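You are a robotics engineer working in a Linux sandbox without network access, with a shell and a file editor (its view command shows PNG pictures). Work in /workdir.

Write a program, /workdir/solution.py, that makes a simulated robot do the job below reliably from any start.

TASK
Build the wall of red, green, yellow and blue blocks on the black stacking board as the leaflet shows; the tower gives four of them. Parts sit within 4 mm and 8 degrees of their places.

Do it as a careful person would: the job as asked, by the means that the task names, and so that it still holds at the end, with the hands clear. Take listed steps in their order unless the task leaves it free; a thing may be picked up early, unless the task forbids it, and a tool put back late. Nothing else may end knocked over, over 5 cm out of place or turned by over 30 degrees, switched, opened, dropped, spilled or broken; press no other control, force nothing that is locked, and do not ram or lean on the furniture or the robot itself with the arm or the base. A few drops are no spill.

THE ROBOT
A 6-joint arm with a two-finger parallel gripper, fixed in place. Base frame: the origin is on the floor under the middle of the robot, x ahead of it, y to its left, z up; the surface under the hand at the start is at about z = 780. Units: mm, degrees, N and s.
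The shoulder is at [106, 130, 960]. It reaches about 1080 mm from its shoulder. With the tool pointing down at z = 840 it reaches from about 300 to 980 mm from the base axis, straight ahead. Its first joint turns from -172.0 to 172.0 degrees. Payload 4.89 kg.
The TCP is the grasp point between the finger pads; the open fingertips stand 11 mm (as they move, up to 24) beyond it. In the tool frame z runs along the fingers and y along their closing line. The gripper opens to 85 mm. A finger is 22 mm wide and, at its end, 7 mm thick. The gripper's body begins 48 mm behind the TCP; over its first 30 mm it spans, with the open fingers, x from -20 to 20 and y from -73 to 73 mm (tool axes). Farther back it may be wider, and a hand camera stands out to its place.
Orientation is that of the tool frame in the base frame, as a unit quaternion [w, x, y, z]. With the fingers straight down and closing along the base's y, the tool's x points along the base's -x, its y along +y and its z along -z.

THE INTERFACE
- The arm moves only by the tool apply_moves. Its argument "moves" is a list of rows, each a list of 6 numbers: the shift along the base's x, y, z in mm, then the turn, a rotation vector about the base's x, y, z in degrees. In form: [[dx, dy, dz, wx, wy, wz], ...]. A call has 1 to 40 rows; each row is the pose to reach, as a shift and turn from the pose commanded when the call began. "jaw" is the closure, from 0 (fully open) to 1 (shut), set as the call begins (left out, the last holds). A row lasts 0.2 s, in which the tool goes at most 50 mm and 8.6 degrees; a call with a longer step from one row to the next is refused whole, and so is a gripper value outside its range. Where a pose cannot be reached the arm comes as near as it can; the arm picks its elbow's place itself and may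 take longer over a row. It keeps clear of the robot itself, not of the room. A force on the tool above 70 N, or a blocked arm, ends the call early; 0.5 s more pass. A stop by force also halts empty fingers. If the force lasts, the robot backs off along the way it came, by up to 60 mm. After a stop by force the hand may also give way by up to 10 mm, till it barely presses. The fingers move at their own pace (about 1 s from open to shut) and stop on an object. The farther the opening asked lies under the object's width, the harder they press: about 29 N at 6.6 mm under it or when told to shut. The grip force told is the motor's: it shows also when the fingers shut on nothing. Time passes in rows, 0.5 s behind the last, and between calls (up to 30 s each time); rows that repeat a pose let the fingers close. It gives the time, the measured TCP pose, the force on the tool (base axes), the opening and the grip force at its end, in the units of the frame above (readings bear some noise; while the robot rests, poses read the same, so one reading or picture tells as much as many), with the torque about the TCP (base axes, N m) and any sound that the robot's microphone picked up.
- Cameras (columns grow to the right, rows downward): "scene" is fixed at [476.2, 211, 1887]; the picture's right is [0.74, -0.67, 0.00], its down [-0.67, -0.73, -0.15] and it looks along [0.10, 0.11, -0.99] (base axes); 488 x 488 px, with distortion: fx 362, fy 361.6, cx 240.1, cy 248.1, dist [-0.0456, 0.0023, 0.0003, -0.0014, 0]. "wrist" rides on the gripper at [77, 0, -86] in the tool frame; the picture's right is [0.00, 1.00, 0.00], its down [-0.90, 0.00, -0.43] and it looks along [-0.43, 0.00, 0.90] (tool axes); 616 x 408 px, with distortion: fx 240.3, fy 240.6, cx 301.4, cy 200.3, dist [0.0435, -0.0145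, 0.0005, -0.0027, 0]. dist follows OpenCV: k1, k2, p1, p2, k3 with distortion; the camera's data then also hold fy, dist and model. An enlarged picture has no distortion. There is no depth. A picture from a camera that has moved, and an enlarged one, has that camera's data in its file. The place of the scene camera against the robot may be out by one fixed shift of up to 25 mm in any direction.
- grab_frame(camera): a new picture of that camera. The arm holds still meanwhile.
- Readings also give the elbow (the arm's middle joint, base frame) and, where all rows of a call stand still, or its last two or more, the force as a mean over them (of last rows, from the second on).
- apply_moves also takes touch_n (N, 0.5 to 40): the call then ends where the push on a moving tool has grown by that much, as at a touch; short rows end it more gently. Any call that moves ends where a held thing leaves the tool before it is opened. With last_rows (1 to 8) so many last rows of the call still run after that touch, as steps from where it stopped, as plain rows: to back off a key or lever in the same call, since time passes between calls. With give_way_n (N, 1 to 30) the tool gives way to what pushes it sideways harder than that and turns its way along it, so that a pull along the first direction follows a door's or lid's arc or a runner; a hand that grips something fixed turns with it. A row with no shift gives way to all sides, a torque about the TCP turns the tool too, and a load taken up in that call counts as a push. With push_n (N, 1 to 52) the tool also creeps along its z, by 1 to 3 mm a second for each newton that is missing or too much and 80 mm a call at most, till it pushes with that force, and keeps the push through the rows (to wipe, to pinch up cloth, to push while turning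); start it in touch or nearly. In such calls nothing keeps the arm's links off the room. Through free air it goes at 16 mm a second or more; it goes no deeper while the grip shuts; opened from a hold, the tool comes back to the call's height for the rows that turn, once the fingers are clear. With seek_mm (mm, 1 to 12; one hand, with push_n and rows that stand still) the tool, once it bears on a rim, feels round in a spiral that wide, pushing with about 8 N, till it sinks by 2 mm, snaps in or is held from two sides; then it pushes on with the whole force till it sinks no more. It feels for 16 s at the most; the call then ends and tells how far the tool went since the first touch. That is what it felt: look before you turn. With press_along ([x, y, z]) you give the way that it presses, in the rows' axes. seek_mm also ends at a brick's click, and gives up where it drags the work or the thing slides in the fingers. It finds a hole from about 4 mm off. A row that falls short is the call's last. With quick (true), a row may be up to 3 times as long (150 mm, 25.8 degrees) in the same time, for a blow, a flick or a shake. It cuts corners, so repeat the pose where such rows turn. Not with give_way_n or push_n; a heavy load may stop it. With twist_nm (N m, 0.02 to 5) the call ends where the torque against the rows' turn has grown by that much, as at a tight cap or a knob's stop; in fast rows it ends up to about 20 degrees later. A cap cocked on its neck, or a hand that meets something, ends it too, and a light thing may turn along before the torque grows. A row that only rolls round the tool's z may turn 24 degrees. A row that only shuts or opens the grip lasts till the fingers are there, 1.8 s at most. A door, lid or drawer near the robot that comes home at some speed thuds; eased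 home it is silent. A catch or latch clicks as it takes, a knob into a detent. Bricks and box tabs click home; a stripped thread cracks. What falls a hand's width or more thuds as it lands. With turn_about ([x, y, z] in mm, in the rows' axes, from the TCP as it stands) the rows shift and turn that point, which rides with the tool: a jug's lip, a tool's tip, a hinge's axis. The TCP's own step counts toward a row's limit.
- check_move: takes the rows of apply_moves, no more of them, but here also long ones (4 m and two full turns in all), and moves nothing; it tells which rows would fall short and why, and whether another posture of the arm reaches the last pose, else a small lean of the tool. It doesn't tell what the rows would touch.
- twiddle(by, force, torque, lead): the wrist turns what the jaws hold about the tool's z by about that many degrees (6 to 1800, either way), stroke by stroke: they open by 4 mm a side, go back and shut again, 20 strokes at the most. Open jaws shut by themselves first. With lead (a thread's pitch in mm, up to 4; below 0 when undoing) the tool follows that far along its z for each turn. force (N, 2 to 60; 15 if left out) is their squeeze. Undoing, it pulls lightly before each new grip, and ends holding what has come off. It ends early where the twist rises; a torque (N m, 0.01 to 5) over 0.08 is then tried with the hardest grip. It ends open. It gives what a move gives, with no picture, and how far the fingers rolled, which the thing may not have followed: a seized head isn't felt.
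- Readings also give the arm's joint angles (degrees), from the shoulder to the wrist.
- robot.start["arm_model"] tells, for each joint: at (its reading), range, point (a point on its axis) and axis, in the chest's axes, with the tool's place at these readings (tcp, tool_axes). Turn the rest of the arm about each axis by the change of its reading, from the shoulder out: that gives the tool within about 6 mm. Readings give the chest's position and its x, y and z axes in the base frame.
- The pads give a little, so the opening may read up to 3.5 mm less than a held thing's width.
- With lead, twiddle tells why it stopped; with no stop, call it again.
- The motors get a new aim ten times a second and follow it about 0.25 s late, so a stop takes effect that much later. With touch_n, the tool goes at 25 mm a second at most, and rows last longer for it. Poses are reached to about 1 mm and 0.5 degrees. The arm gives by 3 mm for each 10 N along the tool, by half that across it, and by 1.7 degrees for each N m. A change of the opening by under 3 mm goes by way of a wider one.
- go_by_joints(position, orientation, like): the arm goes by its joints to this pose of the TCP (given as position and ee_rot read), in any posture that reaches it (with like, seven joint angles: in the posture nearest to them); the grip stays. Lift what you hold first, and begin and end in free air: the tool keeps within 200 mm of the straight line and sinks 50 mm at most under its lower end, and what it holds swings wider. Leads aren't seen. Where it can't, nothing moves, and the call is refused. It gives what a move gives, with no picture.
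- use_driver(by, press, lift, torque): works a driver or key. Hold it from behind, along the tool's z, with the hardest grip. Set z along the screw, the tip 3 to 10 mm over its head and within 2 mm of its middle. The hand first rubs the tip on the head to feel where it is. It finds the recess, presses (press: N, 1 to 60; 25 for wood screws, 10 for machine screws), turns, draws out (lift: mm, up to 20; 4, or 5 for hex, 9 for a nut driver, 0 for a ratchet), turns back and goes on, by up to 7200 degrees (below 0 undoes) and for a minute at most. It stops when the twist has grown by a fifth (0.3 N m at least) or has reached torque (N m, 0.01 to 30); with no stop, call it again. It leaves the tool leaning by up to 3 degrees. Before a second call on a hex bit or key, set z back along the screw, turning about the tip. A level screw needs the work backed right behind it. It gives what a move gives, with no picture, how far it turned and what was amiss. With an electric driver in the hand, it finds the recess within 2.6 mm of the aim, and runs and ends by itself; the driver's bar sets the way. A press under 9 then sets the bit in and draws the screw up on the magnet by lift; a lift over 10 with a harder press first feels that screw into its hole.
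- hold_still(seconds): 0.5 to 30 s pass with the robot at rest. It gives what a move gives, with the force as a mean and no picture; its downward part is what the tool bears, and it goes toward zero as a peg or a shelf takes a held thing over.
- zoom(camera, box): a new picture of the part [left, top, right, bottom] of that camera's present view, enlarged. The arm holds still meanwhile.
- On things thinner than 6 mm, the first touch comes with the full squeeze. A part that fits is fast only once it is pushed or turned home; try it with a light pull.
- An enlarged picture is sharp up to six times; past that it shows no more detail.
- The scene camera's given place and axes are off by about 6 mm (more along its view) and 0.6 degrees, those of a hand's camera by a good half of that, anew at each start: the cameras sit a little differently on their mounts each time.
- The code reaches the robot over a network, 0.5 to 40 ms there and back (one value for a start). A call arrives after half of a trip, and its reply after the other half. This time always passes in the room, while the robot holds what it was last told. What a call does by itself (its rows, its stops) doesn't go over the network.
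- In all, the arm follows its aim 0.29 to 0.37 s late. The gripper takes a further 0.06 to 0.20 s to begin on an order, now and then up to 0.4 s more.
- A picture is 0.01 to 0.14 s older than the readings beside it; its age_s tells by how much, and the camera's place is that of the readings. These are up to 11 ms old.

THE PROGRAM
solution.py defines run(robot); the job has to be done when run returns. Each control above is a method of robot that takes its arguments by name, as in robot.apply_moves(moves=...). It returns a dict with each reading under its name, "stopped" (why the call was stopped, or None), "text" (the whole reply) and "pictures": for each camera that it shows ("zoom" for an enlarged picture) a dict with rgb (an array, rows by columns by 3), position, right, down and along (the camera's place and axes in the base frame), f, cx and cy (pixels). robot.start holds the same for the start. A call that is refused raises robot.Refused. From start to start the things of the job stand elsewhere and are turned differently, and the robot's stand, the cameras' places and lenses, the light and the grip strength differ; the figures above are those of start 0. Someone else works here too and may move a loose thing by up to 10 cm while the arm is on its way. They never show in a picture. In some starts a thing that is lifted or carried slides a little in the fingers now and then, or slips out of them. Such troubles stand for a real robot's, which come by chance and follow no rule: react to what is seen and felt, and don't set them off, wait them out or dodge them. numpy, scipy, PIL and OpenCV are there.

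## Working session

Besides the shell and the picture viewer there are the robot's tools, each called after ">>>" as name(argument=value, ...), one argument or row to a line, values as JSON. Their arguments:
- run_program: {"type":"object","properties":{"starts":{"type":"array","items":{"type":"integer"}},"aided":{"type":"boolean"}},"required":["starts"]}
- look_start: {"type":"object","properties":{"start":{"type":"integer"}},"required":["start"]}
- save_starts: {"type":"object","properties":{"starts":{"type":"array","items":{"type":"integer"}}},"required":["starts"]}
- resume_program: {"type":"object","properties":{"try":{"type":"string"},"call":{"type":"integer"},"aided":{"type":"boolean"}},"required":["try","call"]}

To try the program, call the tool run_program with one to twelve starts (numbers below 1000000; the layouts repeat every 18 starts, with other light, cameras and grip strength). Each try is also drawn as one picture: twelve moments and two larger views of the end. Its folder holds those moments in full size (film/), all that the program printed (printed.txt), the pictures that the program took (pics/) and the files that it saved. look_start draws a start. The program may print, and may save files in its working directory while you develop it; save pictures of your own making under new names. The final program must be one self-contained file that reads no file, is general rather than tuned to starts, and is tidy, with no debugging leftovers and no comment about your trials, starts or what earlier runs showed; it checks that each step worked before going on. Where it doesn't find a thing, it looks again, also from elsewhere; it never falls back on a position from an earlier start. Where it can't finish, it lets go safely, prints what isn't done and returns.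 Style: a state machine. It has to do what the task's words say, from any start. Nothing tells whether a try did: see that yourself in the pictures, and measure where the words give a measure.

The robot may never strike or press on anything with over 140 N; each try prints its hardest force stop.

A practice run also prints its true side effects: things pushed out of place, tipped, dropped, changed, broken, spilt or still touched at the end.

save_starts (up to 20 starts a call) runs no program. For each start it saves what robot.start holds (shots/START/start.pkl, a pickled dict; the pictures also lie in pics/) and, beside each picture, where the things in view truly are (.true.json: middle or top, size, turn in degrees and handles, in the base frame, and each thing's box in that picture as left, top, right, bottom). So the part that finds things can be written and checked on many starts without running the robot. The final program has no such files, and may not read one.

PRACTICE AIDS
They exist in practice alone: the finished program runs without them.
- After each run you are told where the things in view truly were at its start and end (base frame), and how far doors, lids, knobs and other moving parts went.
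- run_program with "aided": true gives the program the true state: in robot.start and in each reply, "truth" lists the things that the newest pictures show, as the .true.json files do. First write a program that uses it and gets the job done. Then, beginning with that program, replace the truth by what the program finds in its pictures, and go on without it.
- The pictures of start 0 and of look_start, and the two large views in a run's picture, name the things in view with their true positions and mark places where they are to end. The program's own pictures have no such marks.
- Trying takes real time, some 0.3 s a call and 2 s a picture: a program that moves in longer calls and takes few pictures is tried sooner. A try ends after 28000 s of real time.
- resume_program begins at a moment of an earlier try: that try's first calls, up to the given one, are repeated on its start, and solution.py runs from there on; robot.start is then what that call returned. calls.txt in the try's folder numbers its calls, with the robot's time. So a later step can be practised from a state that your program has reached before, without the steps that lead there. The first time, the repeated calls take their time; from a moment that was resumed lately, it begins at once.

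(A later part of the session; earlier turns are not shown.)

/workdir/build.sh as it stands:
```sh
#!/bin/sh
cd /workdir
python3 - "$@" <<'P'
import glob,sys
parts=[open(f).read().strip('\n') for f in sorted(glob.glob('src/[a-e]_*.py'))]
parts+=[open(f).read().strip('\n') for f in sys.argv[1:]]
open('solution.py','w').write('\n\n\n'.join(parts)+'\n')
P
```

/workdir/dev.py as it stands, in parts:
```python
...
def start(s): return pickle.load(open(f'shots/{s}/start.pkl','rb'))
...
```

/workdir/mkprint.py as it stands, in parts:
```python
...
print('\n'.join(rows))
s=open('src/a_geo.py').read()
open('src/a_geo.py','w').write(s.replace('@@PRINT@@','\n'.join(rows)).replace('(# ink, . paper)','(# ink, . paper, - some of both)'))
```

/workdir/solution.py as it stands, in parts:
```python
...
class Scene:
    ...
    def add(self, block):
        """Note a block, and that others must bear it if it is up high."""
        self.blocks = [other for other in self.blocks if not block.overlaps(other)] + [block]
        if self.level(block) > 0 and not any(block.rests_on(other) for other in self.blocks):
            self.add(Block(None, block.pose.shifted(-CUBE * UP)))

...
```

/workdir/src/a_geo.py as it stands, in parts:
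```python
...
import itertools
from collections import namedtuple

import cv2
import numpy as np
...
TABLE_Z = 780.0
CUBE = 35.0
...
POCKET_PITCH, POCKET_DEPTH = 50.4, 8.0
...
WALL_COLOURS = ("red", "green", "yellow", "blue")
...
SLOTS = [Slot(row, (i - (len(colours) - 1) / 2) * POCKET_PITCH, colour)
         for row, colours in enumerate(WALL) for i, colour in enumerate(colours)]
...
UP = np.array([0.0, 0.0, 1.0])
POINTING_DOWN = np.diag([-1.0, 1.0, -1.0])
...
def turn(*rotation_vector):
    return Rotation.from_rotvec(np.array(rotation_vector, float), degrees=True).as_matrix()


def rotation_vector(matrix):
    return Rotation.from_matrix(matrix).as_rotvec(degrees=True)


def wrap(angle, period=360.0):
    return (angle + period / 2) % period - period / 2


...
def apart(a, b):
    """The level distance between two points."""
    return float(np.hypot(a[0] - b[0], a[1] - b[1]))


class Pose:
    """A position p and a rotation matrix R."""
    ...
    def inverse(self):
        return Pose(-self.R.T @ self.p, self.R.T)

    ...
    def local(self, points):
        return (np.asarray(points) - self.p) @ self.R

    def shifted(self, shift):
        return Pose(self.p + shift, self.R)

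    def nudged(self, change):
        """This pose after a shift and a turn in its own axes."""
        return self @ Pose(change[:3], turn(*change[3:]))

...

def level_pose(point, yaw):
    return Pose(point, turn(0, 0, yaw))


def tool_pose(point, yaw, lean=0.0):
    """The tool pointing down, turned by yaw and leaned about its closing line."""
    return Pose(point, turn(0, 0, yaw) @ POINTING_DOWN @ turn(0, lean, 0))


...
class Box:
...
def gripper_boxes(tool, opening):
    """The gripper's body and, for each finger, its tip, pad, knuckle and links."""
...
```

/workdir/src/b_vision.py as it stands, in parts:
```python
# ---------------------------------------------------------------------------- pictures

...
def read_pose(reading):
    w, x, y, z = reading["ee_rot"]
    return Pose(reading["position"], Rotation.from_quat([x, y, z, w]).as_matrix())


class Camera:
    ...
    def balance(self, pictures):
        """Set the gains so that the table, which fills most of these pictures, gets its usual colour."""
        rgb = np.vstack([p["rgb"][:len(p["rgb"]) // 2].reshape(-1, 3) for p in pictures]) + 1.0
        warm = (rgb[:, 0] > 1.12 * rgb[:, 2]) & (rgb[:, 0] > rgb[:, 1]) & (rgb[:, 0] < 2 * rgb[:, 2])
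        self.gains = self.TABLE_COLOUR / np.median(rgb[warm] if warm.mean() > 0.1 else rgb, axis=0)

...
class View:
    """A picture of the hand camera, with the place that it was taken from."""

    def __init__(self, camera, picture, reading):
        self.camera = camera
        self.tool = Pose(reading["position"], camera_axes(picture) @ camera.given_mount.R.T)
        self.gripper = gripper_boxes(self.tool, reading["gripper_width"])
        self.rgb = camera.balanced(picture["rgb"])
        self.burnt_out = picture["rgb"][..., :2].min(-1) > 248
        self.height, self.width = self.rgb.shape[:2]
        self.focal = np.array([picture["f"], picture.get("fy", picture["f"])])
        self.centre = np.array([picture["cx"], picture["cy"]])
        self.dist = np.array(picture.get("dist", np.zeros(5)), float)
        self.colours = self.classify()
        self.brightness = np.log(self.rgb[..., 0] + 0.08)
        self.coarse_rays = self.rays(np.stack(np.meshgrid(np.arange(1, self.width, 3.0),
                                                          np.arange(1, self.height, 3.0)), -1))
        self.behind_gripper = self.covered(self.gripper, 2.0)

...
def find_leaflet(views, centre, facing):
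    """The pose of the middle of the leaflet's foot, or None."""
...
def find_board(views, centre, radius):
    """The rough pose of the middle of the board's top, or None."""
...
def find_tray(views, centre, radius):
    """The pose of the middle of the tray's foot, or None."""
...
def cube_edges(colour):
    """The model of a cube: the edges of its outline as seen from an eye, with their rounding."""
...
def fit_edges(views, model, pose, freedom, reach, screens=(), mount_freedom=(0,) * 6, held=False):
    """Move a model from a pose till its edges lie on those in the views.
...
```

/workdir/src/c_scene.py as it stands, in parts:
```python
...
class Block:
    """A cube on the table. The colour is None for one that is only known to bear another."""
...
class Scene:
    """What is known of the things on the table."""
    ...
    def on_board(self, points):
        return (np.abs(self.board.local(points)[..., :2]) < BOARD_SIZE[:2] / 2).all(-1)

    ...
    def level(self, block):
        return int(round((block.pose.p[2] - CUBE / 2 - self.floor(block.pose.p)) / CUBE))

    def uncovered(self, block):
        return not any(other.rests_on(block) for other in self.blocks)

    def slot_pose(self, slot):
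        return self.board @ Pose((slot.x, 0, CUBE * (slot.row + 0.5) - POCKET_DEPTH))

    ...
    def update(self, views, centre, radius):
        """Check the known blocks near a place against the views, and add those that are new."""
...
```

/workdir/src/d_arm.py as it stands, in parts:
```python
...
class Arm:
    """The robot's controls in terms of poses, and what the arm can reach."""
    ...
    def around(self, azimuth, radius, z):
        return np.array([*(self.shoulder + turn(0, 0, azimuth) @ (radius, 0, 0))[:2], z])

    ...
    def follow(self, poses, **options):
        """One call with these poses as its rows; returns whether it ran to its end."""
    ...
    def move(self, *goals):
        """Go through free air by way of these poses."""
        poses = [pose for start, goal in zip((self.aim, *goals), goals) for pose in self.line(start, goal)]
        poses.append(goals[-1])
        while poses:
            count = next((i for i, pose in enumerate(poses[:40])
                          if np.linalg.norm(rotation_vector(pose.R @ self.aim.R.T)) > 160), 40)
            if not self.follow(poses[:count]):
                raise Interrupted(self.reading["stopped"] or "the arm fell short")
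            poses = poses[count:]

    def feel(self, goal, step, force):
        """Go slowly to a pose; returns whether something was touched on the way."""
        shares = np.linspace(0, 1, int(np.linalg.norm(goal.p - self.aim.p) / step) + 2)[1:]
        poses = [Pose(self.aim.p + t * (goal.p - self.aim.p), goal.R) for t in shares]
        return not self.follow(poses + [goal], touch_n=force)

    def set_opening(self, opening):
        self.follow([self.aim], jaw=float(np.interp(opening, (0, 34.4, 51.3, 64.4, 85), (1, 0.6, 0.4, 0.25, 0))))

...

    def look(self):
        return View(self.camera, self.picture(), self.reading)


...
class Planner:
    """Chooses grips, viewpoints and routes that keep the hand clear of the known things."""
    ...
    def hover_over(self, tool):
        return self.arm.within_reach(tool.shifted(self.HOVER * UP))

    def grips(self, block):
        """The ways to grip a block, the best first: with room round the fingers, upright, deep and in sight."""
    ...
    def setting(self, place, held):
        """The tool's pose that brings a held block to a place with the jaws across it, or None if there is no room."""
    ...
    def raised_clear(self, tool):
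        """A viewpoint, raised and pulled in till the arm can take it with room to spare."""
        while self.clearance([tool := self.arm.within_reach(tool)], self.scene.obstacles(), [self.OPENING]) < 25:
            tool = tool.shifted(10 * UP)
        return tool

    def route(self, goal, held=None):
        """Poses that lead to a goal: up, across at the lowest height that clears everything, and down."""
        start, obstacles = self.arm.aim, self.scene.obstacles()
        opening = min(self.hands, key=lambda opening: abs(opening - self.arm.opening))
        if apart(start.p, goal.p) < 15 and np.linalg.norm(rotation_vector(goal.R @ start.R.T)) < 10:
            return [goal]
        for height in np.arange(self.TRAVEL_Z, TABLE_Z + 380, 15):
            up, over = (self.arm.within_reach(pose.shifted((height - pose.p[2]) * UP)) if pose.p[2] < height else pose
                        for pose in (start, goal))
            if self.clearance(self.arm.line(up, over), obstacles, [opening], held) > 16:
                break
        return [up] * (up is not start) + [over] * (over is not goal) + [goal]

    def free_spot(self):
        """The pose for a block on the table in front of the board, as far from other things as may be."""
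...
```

```bash
cd /workdir && python3 - <<'E'
p='src/b_vision.py'; s=open(p).read()
s=s.replace('''    def __init__(self, camera, picture, reading):
        self.camera = camera''','''    def __init__(self, camera, picture, reading, held=None):
        self.camera = camera''')
s=s.replace('''        self.gripper = gripper_boxes(self.tool, reading["gripper_width"])
''','''        self.gripper = gripper_boxes(self.tool, reading["gripper_width"])
        if held:
            self.gripper.append(Box(self.tool @ held, CUBE + 4))
''')
open(p,'w').write(s)
p='src/d_arm.py'; s=open(p).read()
s=s.replace('''    def look(self):
        return View(self.camera, self.picture(), self.reading)
''','''    def look(self):
        return View(self.camera, self.picture(), self.reading)
''')
open(p,'w').write(s)
p='src/a_geo.py'; s=open(p).read()
s=s.replace("from collections import namedtuple\n","from collections import namedtuple\nfrom enum import Enum, auto\n")
s=s.replace('''def level_pose(point, yaw):''','''def angle_between(a, b):
    return float(np.linalg.norm(rotation_vector(a.R @ b.R.T)))


def level_pose(point, yaw):''')
open(p,'w').write(s)
p='src/d_arm.py'; s=open(p).read()
s=s.replace('''enumerate(poses[:40])
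                          if np.linalg.norm(rotation_vector(pose.R @ self.aim.R.T)) > 160), 40)''','''enumerate(poses[:40]) if angle_between(pose, self.aim) > 160), 40)''')
s=s.replace("np.linalg.norm(rotation_vector(goal.R @ start.R.T)) < 10","angle_between(start, goal) < 10")
s=s.replace('''    def set_opening(self''','''    def seek(self, width, force):
        """Feel round in a spiral till the held thing sinks into its hole, and push it home."""
        self.follow([self.aim] * 3, seek_mm=width, push_n=force, press_along=[0, 0, -1])
        self.aim = self.pose

    def set_opening(self''')
open(p,'w').write(s)
E
cat > src/e_job.py <<'E'
# ---------------------------------------------------------------------------- the job

class State(Enum):
    SURVEY = auto()
    CALIBRATE = auto()
    TAKE_STOCK = auto()
    CHOOSE = auto()
    APPROACH = auto()
    GRIP = auto()
    CARRY = auto()
    SET_DOWN = auto()
    RELEASE = auto()
    INSPECT = auto()
    RECOVER = auto()
    END = auto()


class Job:
    """The state machine: each state is the method of its name, and returns the next state."""
    # Viewpoints over the table: azimuth from the middle of the work, radius, height and lean.
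    VIEWPOINTS = ((-20, 560, 1230, 0), (-20, 720, 1170, -10), (10, 720, 1170, -10), (36, 720, 1170, -10), (20, 560, 1230, 0))
    MOST_STEPS, MOST_VAIN_SURVEYS, MOST_TRIES = 400, 4, 4

    def __init__(self, robot):
        self.robot = robot
        self.arm, self.scene = Arm(robot), Scene()
        self.planner = Planner(self.arm, self.scene)
        overview = robot.start["pictures"]["scene"]
        place, along = np.array(overview["position"]), np.array(overview["along"])
        self.middle = self.arm.azimuth(place + along * (TABLE_Z - place[2]) / along[2])
        self.views = []         # those of the last survey
        self.vain_surveys = 0   # surveys since a block was last gripped
        self.failed = []        # the tool's poses of grips that didn't work
        self.inspected = False  # whether the wall has been looked over since it last changed
        self.block = None       # the block being fetched,
        self.slot = None        # its place in the wall (None to put it aside),
        self.tool = None        # the tool's pose to grip it or set it down,
        self.held = None        # and its pose in the tool's axes while it is held

    def run(self):
        state = State.SURVEY
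        for _ in range(self.MOST_STEPS):
            try:
                state = getattr(self, state.name.lower())()
            except (Interrupted, self.robot.Refused) as trouble:
                print(f"{state.name.lower()} was cut short: {trouble}")
                state = State.RECOVER
            if state is State.END:
                break
        self.finish()

    # ---- what is known

    def wall(self):
        """The blocks that sit in their slots, on others that do too."""
        built = {}
        for slot in SLOTS if self.scene.board else ():
            place = self.scene.slot_pose(slot)
            if all(other in built for other in SLOTS if other.row == slot.row - 1 and abs(other.x - slot.x) < CUBE):
                for block in self.scene.blocks:
                    tolerance = 2.5 if self.scene.uncovered(block) else 3.5
                    if (block.colour == slot.colour and np.linalg.norm(block.pose.p - place.p) < tolerance
                            and abs(wrap(block.pose.yaw - place.yaw, 90)) < 2 * tolerance):
                        built[slot] = block
        return built

    def strays(self):
        """The blocks on the board that aren't part of the wall."""
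        built = self.wall().values()
        return [block for block in self.scene.blocks if block not in built and self.scene.on_board(block.pose.p)]

    def open_slots(self):
        """The empty slots of the lowest row that isn't complete."""
        built = self.wall()
        empty = [slot for slot in SLOTS if slot not in built]
        return [slot for slot in empty if slot.row == empty[0].row]

    def slot_for(self, block):
        """Where a block can go now, or None."""
        if any(stray is not block for stray in self.strays()):
            return None
        return next((slot for slot in self.open_slots() if slot.colour == block.colour), None)

    def tries(self, block):
        return [tool for tool in self.failed if apart(tool.p, block.pose.p) < 30]

    def best_grip(self, block):
        """The best grip that is left to try on a block, or None."""
        tries = self.tries(block)

        def cost(grip):
            return (grip.cost + 2 * (angle_between(grip.tool, self.arm.aim) > 8)
                    + 25 * sum(angle_between(grip.tool, tool) < 35 for tool in tries))

        return min(self.planner.grips(block), key=cost, default=None) if len(tries) < self.MOST_TRIES else None

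    def candidates(self):
        """The blocks worth fetching next, in groups by urgency."""
        scene, built = self.scene, self.wall().values()
        if strays := self.strays():
            return [[block for block in strays if scene.uncovered(block)]]
        colours = {slot.colour for slot in self.open_slots()}
        spare = [block for block in scene.blocks if block not in built]
        wanted = [block for block in spare if block.colour in colours or not block.colour and scene.level(block) > 0]
        covers = [block for block in spare if block.colour in WALL_COLOURS
                  and any(apart(block.pose.p, low.pose.p) < CUBE and block.pose.p[2] > low.pose.p[2] + 20 for low in wanted)]
        return [[block for block in group if scene.uncovered(block)] for group in (wanted, covers)]

    def check_board(self, views):
        """Make sure that the board is where it was, or find it anew; returns whether it was found."""
        scene = self.scene
        for search in (False, True):
            pose = find_board(views, scene.board.p, 130) if search else scene.board
            if pose:
                pose = Pose((*pose.p[:2], scene.board.p[2]), pose.R)
                fit = fit_edges(views, board_edges, pose, (5, 5, 0, 0, 0, 2), 5, [block.box for block in scene.blocks])
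                if fit.quality > 0.65 and fit.samples >= 30:
                    if apart(fit.pose.p, scene.board.p) > 2 or angle_between(fit.pose, scene.board) > 1.5:
                        scene.board = fit.pose
                    return True
        return False

    def measure_held(self):
        """Measure how the block sits in the fingers; returns the view, or None if the block can't be made out."""
        picture = self.arm.picture()
        view, best = View(self.arm.camera, picture, self.arm.reading), None
        for x, z, pitch in itertools.product((0, -7, 7), (0, -7, 7), (0, -20, 20)):
            guess = view.tool @ self.held.nudged(np.array([x, 0, z, 0, pitch, 0]))
            fit = fit_edges([view], cube_edges(self.block.colour), guess, (3, 1, 3, 0, 6, 0), 5, held=True)
            best = max(best or fit, fit, key=lambda fit: fit.quality)
            if best.quality > 0.8:
                break
        if best.quality < 0.55:
            return None
        self.held = view.tool.inverse() @ best.pose
        return View(self.arm.camera, picture, self.arm.reading, self.held)

    def destination(self):
        return self.scene.slot_pose(self.slot) if self.slot else self.planner.free_spot()

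    def go(self, tool):
        self.arm.move(*self.planner.route(tool, self.held))

    def withdraw(self):
        """Go straight up, out from between the things."""
        gate = self.arm.aim.shifted(Planner.GATE * UP)
        self.arm.move(gate, self.planner.hover_over(self.arm.aim))

    def across_board(self):
        """The yaw that has the camera on the robot's side of the board."""
        azimuth = self.arm.azimuth(self.scene.board.p)
        return azimuth + wrap(self.scene.board.yaw + 90 - azimuth, 180)

    # ---- the states

    def survey(self):
        """Look over the whole table, from other places each time that it was in vain."""
        arm, scene = self.arm, self.scene
        if self.vain_surveys == self.MOST_VAIN_SURVEYS:
            return State.END
        swing, inward = ((0, 0), (-12, 60), (14, 130), (-4, 200))[self.vain_surveys]
        self.vain_surveys += 1
        arm.set_opening(85)
        shots = []
        for offset, radius, z, lean in self.VIEWPOINTS:
            azimuth = self.middle + offset * (1 + inward / 200) + swing
            self.go(tool_pose(arm.around(azimuth, radius - inward, z), azimuth, lean))
            shots.append((arm.picture(), arm.reading))
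        if scene.board is None:
            arm.camera.balance([picture for picture, _ in shots])
        self.views = [View(arm.camera, *shot) for shot in shots]
        scene.leaflet = scene.leaflet or find_leaflet(self.views, arm.around(self.middle, 800, 0), self.middle - 90)
        if scene.board and self.check_board(self.views):
            return State.TAKE_STOCK
        scene.board = find_board(self.views, arm.around(self.middle, 600, 0), 420)
        return State.CALIBRATE if scene.board else State.SURVEY

    def calibrate(self):
        """See the board from three sides, which tells both its pose and how the camera truly sits on the hand."""
        scene, across, views = self.scene, self.across_board(), []
        azimuth = self.arm.azimuth(scene.board.p)
        along = azimuth + wrap(scene.board.yaw - azimuth, 180)
        for height, yaw, lean in ((200, across, 20), (180, across, 0), (165, along, 0)):
            self.go(self.planner.raised_clear(tool_pose(scene.board.p + height * UP, yaw, lean)))
            views.append(self.arm.look())
        rough = find_board(views[:1], scene.board.p, 120)
        fit = rough and fit_edges(views, board_edges, rough, (20, 20, 1, 0, 0, 5), 10,
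                                  [block.box for block in scene.blocks], mount_freedom=(4, 4, 4, 0.5, 0.5, 0.5))
        if not fit or fit.quality < 0.7:
            scene.board = None
            return State.SURVEY
        scene.board, self.arm.camera.mount = fit.pose, fit.mount
        self.views += views
        return State.TAKE_STOCK

    def take_stock(self):
        scene = self.scene
        scene.tray = find_tray(self.views, self.arm.around(self.middle, 600, 0), 450) or scene.tray
        scene.update(self.views, scene.board.p, np.inf)
        self.failed = []
        return State.CHOOSE

    def choose(self):
        """Pick the next block: strays off the board first, then the highest that the lowest open row needs."""
        if not self.inspected and (self.strays() or not self.open_slots()):
            return State.INSPECT
        if not self.open_slots() and not self.strays():
            return State.END
        for group in self.candidates():
            for block in sorted(group, key=lambda block: (len(self.tries(block)), -self.scene.level(block),
                                                          block.measured_in is None, apart(block.pose.p, (0, 0)))):
                if self.best_grip(block):
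                    self.block = block
                    return State.APPROACH
        return State.SURVEY

    def approach(self):
        """Hover over the block and measure it from there."""
        arm, scene, block = self.arm, self.scene, self.block
        grip = self.best_grip(block)
        self.go(grip.hover)
        if abs(arm.opening - Planner.OPENING) > 2:
            arm.set_opening(Planner.OPENING)
        view = arm.look()
        if scene.tray and apart(scene.tray.p, block.pose.p) < 130:
            scene.tray = find_tray([view], scene.tray.p, 110) or scene.tray
        scene.update([view], block.pose.p, 160)
        if block in scene.blocks and not block.colour:
            scene.blocks.remove(block)
        if not any(block in group for group in self.candidates()):
            return State.CHOOSE
        final = self.best_grip(block)
        if block.measured_in is not view or not final:
            self.failed.append(grip.tool)
            return State.CHOOSE
        if angle_between(final.hover, arm.aim) > 12 or np.linalg.norm(final.hover.p - arm.aim.p) > 15:
            return State.APPROACH
        self.tool = final.tool
        return State.GRIP

    def grip(self):
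        """Feel down round the block, close the fingers and lift it."""
        arm, block = self.arm, self.block
        arm.move(self.tool.shifted((Planner.GATE + 4) * UP))
        touched = arm.feel(self.tool, 3.0, 4.0)
        if not touched:
            arm.set_opening(0)
        if abs(arm.opening - CUBE) > 4:
            print(f"the grip on the {block.colour} block failed")
            self.failed.append(self.tool)
            arm.set_opening(Planner.OPENING)
            self.withdraw()
            return State.CHOOSE
        yaw = Pose(self.tool.p, self.tool.R @ POINTING_DOWN).yaw
        self.held = Pose(arm.pose.local(block.pose.p) * (1, 0, 1), self.tool.R.T @ turn(0, 0, yaw))
        self.scene.blocks.remove(block)
        self.vain_surveys = 0
        self.withdraw()
        self.slot = self.slot_for(block)
        return State.CARRY

    def carry(self):
        """Bring the block over its place, and check from there how it is held and that the place is ready."""
        place = self.destination()
        self.tool = self.planner.setting(place, self.held)
        if self.tool is None:
            return self.put_aside()
        self.go(self.planner.hover_over(self.tool))
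        view = self.measure_held()
        if not self.slot:
            return State.SET_DOWN
        if not view or not self.check_board([view]):
            return self.put_aside()
        self.scene.update([view], place.p, 160)
        self.slot = self.slot_for(self.block)
        return State.SET_DOWN if np.linalg.norm(self.destination().p - place.p) < 10 else State.CARRY

    def put_aside(self):
        """Give up the slot, so that the block is set on the table and gripped anew."""
        state = State.CARRY if self.slot else State.END
        self.slot = None
        return state

    def set_down(self):
        """Lower the block till it is borne at its place."""
        arm, place = self.arm, self.destination()
        in_pocket = self.slot and self.slot.row == 0
        lift = (POCKET_DEPTH * bool(in_pocket) + 5) * UP
        for attempt in range(4):
            if attempt == 0:
                arm.move((self.planner.setting(place, self.held) or self.tool).shifted(lift + 10 * UP))
            self.measure_held()
            tool = self.planner.setting(place, self.held)
            if tool is None:
                break
            arm.move(tool.shifted(lift))
            touched = arm.feel(tool.shifted(-8 * UP), 1.0, 3.0)
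            if in_pocket and (arm.pose @ self.held).p[2] > place.p[2] + 3:
                arm.seek(3, 8)
            if abs(arm.opening - CUBE) > 4:
                return State.RECOVER
            now = (arm.pose @ self.held).p
            if touched and (not self.slot or now[2] < place.p[2] + 3 and (in_pocket or apart(now, place.p) < 1.5)):
                return State.RELEASE
            arm.move(arm.aim.shifted(lift))
        self.withdraw()
        return self.put_aside()

    def release(self):
        """Let go, rise and see where the block has ended."""
        arm, scene = self.arm, self.scene
        block = Block(self.block.colour, level_pose((*(arm.pose @ self.held).p[:2], self.destination().p[2]),
                                                    (arm.pose @ self.held).yaw))
        self.held, self.inspected = None, False
        arm.set_opening(Planner.OPENING)
        self.withdraw()
        scene.add(block)
        scene.update([arm.look()], block.pose.p, 160)
        print(f"{block.colour} block set {'in the wall' if self.slot else 'aside'}; {len(self.wall())} in place")
        return State.CHOOSE

    def inspect(self):
        """Look the wall over from the front."""
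        scene, yaw = self.scene, self.across_board()
        self.go(self.planner.raised_clear(tool_pose(scene.board.p + turn(0, 0, yaw) @ (-50, 0, 170), yaw, -20)))
        view = self.arm.look()
        if not self.check_board([view]):
            return State.SURVEY
        scene.update([view], scene.board.p, 200)
        self.inspected = True
        return State.CHOOSE

    def recover(self):
        """After a stop: get clear, then carry on with the block, or find out where things are now."""
        if self.held and abs(self.arm.opening - CUBE) > 4:
            print(f"the {self.block.colour} block slipped out")
            self.held, self.inspected = None, False
        if self.arm.aim.p[2] < Planner.TRAVEL_Z + Planner.HOVER:
            self.withdraw()
        return State.CARRY if self.held else State.SURVEY

    def finish(self):
        """Put down what is held, take the hand away and tell how the job stands."""
        arm = self.arm
        try:
            if self.held:
                spot = self.planner.free_spot() @ self.held.inverse()
                self.go(spot.shifted(Planner.GATE * UP))
                arm.feel(spot.shifted(-15 * UP), 2.0, 3.0)
                arm.set_opening(Planner.OPENING)
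                self.held = None
                self.withdraw()
            self.go(tool_pose(arm.around(self.middle, 480, TABLE_Z + 350), self.middle))
        except (Interrupted, self.robot.Refused) as trouble:
            print(f"the hand could not be taken away: {trouble}")
        built = self.wall()
        missing = [f"{slot.colour} in row {slot.row + 1}" for slot in SLOTS if slot not in built]
        print("not done, still missing: " + ", ".join(missing) if missing else "the wall is built")


def run(robot):
    Job(robot).run()
E
cat > src/z_dev.py <<'E'
import pickle, time, traceback, io, zlib
from PIL import Image
np.set_printoptions(precision=1, suppress=True, linewidth=200)


class Spy:
    def __init__(self, robot):
        self._r, self.start, self.Refused = robot, robot.start, robot.Refused
        self.log, self.truth, self.n = [], robot.start.get("truth"), 0
        self.trace = open("trace.txt", "w")

    def note(self, *a):
        print(*a, file=self.trace, flush=True)

    def __getattr__(self, name):
        def call(**kw):
            r = getattr(self._r, name)(**kw)
            self.n += 1
            self.truth = r.get("truth", self.truth)
            self.log.append((name, kw, r))
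            if name == "apply_moves":
                opts = {k: v for k, v in kw.items() if k != "moves"}
                if opts or r["stopped"]:
                    self.note("   #%d" % self.n, opts, np.array(r["position"]), "F", np.array(r["contact_force"]), "w", r["gripper_width"], (r["stopped"] or "")[:70])
            else:
                self.note("   #%d pic %d" % (self.n, sum(e[0] != "apply_moves" for e in self.log)))
            return r
        return call


def run(robot):
    spy = Spy(robot)
    job = Job(spy)

    def true_of(b):
        T = [t for t in spy.truth or [] if "wooden block" in t["name"]]
        if not T:
            return ""
        t = min(T, key=lambda t: np.linalg.norm(b.pose.p - t["centre"]))
        return "[err %s %.1f %s]" % (b.pose.p - t["centre"], wrap(b.pose.yaw - (t.get("yaw") or 0), 90), t["name"][:3])

    def wrapped(name):
        f = getattr(job, name)
        def g():
            t0 = time.process_time()
            spy.note(name.upper(), "t=%.0f" % job.arm.reading["time"])
            r = f()
            sc = job.scene
            if name == "calibrate" and sc.board:
                d = job.arm.camera.given_mount.inverse() @ job.arm.camera.mount
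                spy.note("   board", sc.board.p, "%.1f" % sc.board.yaw, "mount", d.p, rotation_vector(d.R))
            if name == "take_stock":
                for b in sc.blocks:
                    spy.note("   ", b.colour, b.pose.p, "%.0f" % b.pose.yaw, "m%.0f" % b.measured_from, true_of(b))
            if name in ("choose", "approach") and job.block:
                b = job.block
                spy.note("   ", b.colour, b.pose.p, "%.0f" % b.pose.yaw, "m%.0f" % b.measured_from, true_of(b) if name == "approach" else "")
            if name in ("grip", "carry", "set_down") and job.held:
                spy.note("    held", job.held.p, rotation_vector(POINTING_DOWN @ job.held.R), job.slot, true_of(Block(None, job.arm.pose @ job.held)) if name != "grip" else "")
            if name == "set_down" and job.held:
                spy.note("    off", job.destination().local((job.arm.pose @ job.held).p))
            if name in ("release", "inspect") and sc.board:
                for b in sc.blocks:
                    if sc.on_board(b.pose.p):
                        s = min(SLOTS, key=lambda s: np.linalg.norm(sc.slot_pose(s).p - b.pose.p))
                        spy.note("   ", b.colour, s.row, sc.slot_pose(s).local(b.pose.p), "%.1f" % wrap(b.pose.yaw - sc.board.yaw, 90), "m%.0f" % b.measured_from, true_of(b))
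            spy.note("    -> %s cpu %.1f" % (r.name, time.process_time() - t0))
            return r
        return g

    for state in State:
        if state is not State.END:
            setattr(job, state.name.lower(), wrapped(state.name.lower()))
    try:
        job.run()
    except Exception:
        traceback.print_exc()
        spy.note(traceback.format_exc())
    pickle.dump((robot.start, spy.log), open("log.pkl", "wb"))
E
./build.sh src/z_dev.py && python3 -c "import solution"
```

```text
(no output)
```

>>> run_program(
  starts=[0],
  aided=true,
)

```text
start 0: the program ran to its end; ended at 453 s after 187 calls; force stops 0; side effects: none; picture: runs/008_start0/film.png
truly, at the start (base frame, mm): stacking board middle [521.0, 329.0, 789.0], turned 122.0 degrees; green wooden block middle [546.0, 582.0, 797.0], turned 66.0 degrees; yellow wooden block middle [876.0, -3.0, 802.0], turned 56.0 degrees; blue wooden block middle [507.0, 726.0, 937.0], turned 70.0 degrees; red wooden block middle [507.0, 726.0, 902.0], turned 65.0 degrees; red wooden block middle [507.0, 726.0, 867.0], turned 63.0 degrees; green wooden block middle [827.0, 447.0, 797.0], turned -36.0 degrees; yellow wooden block middle [741.0, 381.0, 797.0], turned -39.0 degrees; blue wooden block middle [390.0, 524.0, 797.0], turned -111.0 degrees; red wooden block middle [507.0, 727.0, 832.0], turned 66.0 degrees; orange wooden block middle [822.0, 42.0, 802.0], turned 45.0 degrees
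truly, at the end (base frame, mm): stacking board middle [519.0, 328.0, 789.0], turned 122.0 degrees; green wooden block middle [518.0, 330.0, 842.0], turned 32.0 degrees; yellow wooden block middle [493.0, 371.0, 842.0], turned 121.0 degrees; blue wooden block middle [507.0, 349.0, 807.0], turned 122.0 degrees; red wooden block middle [480.0, 392.0, 807.0], turned 121.0 degrees; red wooden block middle [545.0, 285.0, 842.0], turned -59.0 degrees; green wooden block middle [560.0, 264.0, 807.0], turned 31.0 degrees; yellow wooden block middle [532.0, 307.0, 807.0], turned 32.0 degrees; blue wooden block middle [534.0, 305.0, 877.0], turned -58.0 degrees; red wooden block middle [506.0, 349.0, 877.0], turned 122.0 degrees
truly, parts that move: pendant store key slides from 0 (shut) to 2 (open) mm: -0 at the start, -0 to -0 on the way, -0 at the end; pendant enabling bar slides from 0 (shut) to 2 (open) mm: -0 at the start, -0 to -0 on the way, -0 at the end; pendant speed key slides from 0 (shut) to 2 (open) mm: -0 at the start, -0 to -0 on the way, -0 at the end; pendant home key slides from 0 (shut) to 2 (open) mm: -0 at the start, -0 to -0 on the way, -0 at the end; green test key slides from 0 (shut) to 2 (open) mm: -0 at the start, -0 to -0 on the way, -0 at the end; tester power switch turns from -18 (shut) to 18 (open) degrees: -18 at the start, -18 to -18 on the way, -18 at the end
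blue block set in the wall; 1 in place
red block set in the wall; 2 in place
yellow block set in the wall; 3 in place
green block set in the wall; 4 in place
red block set in the wall; 5 in place
yellow block set in the wall; 6 in place
green block set in the wall; 7 in place
red block set in the wall; 8 in place
blue block set aside; 8 in place
blue block set in the wall; 9 in place
the wall is built
```

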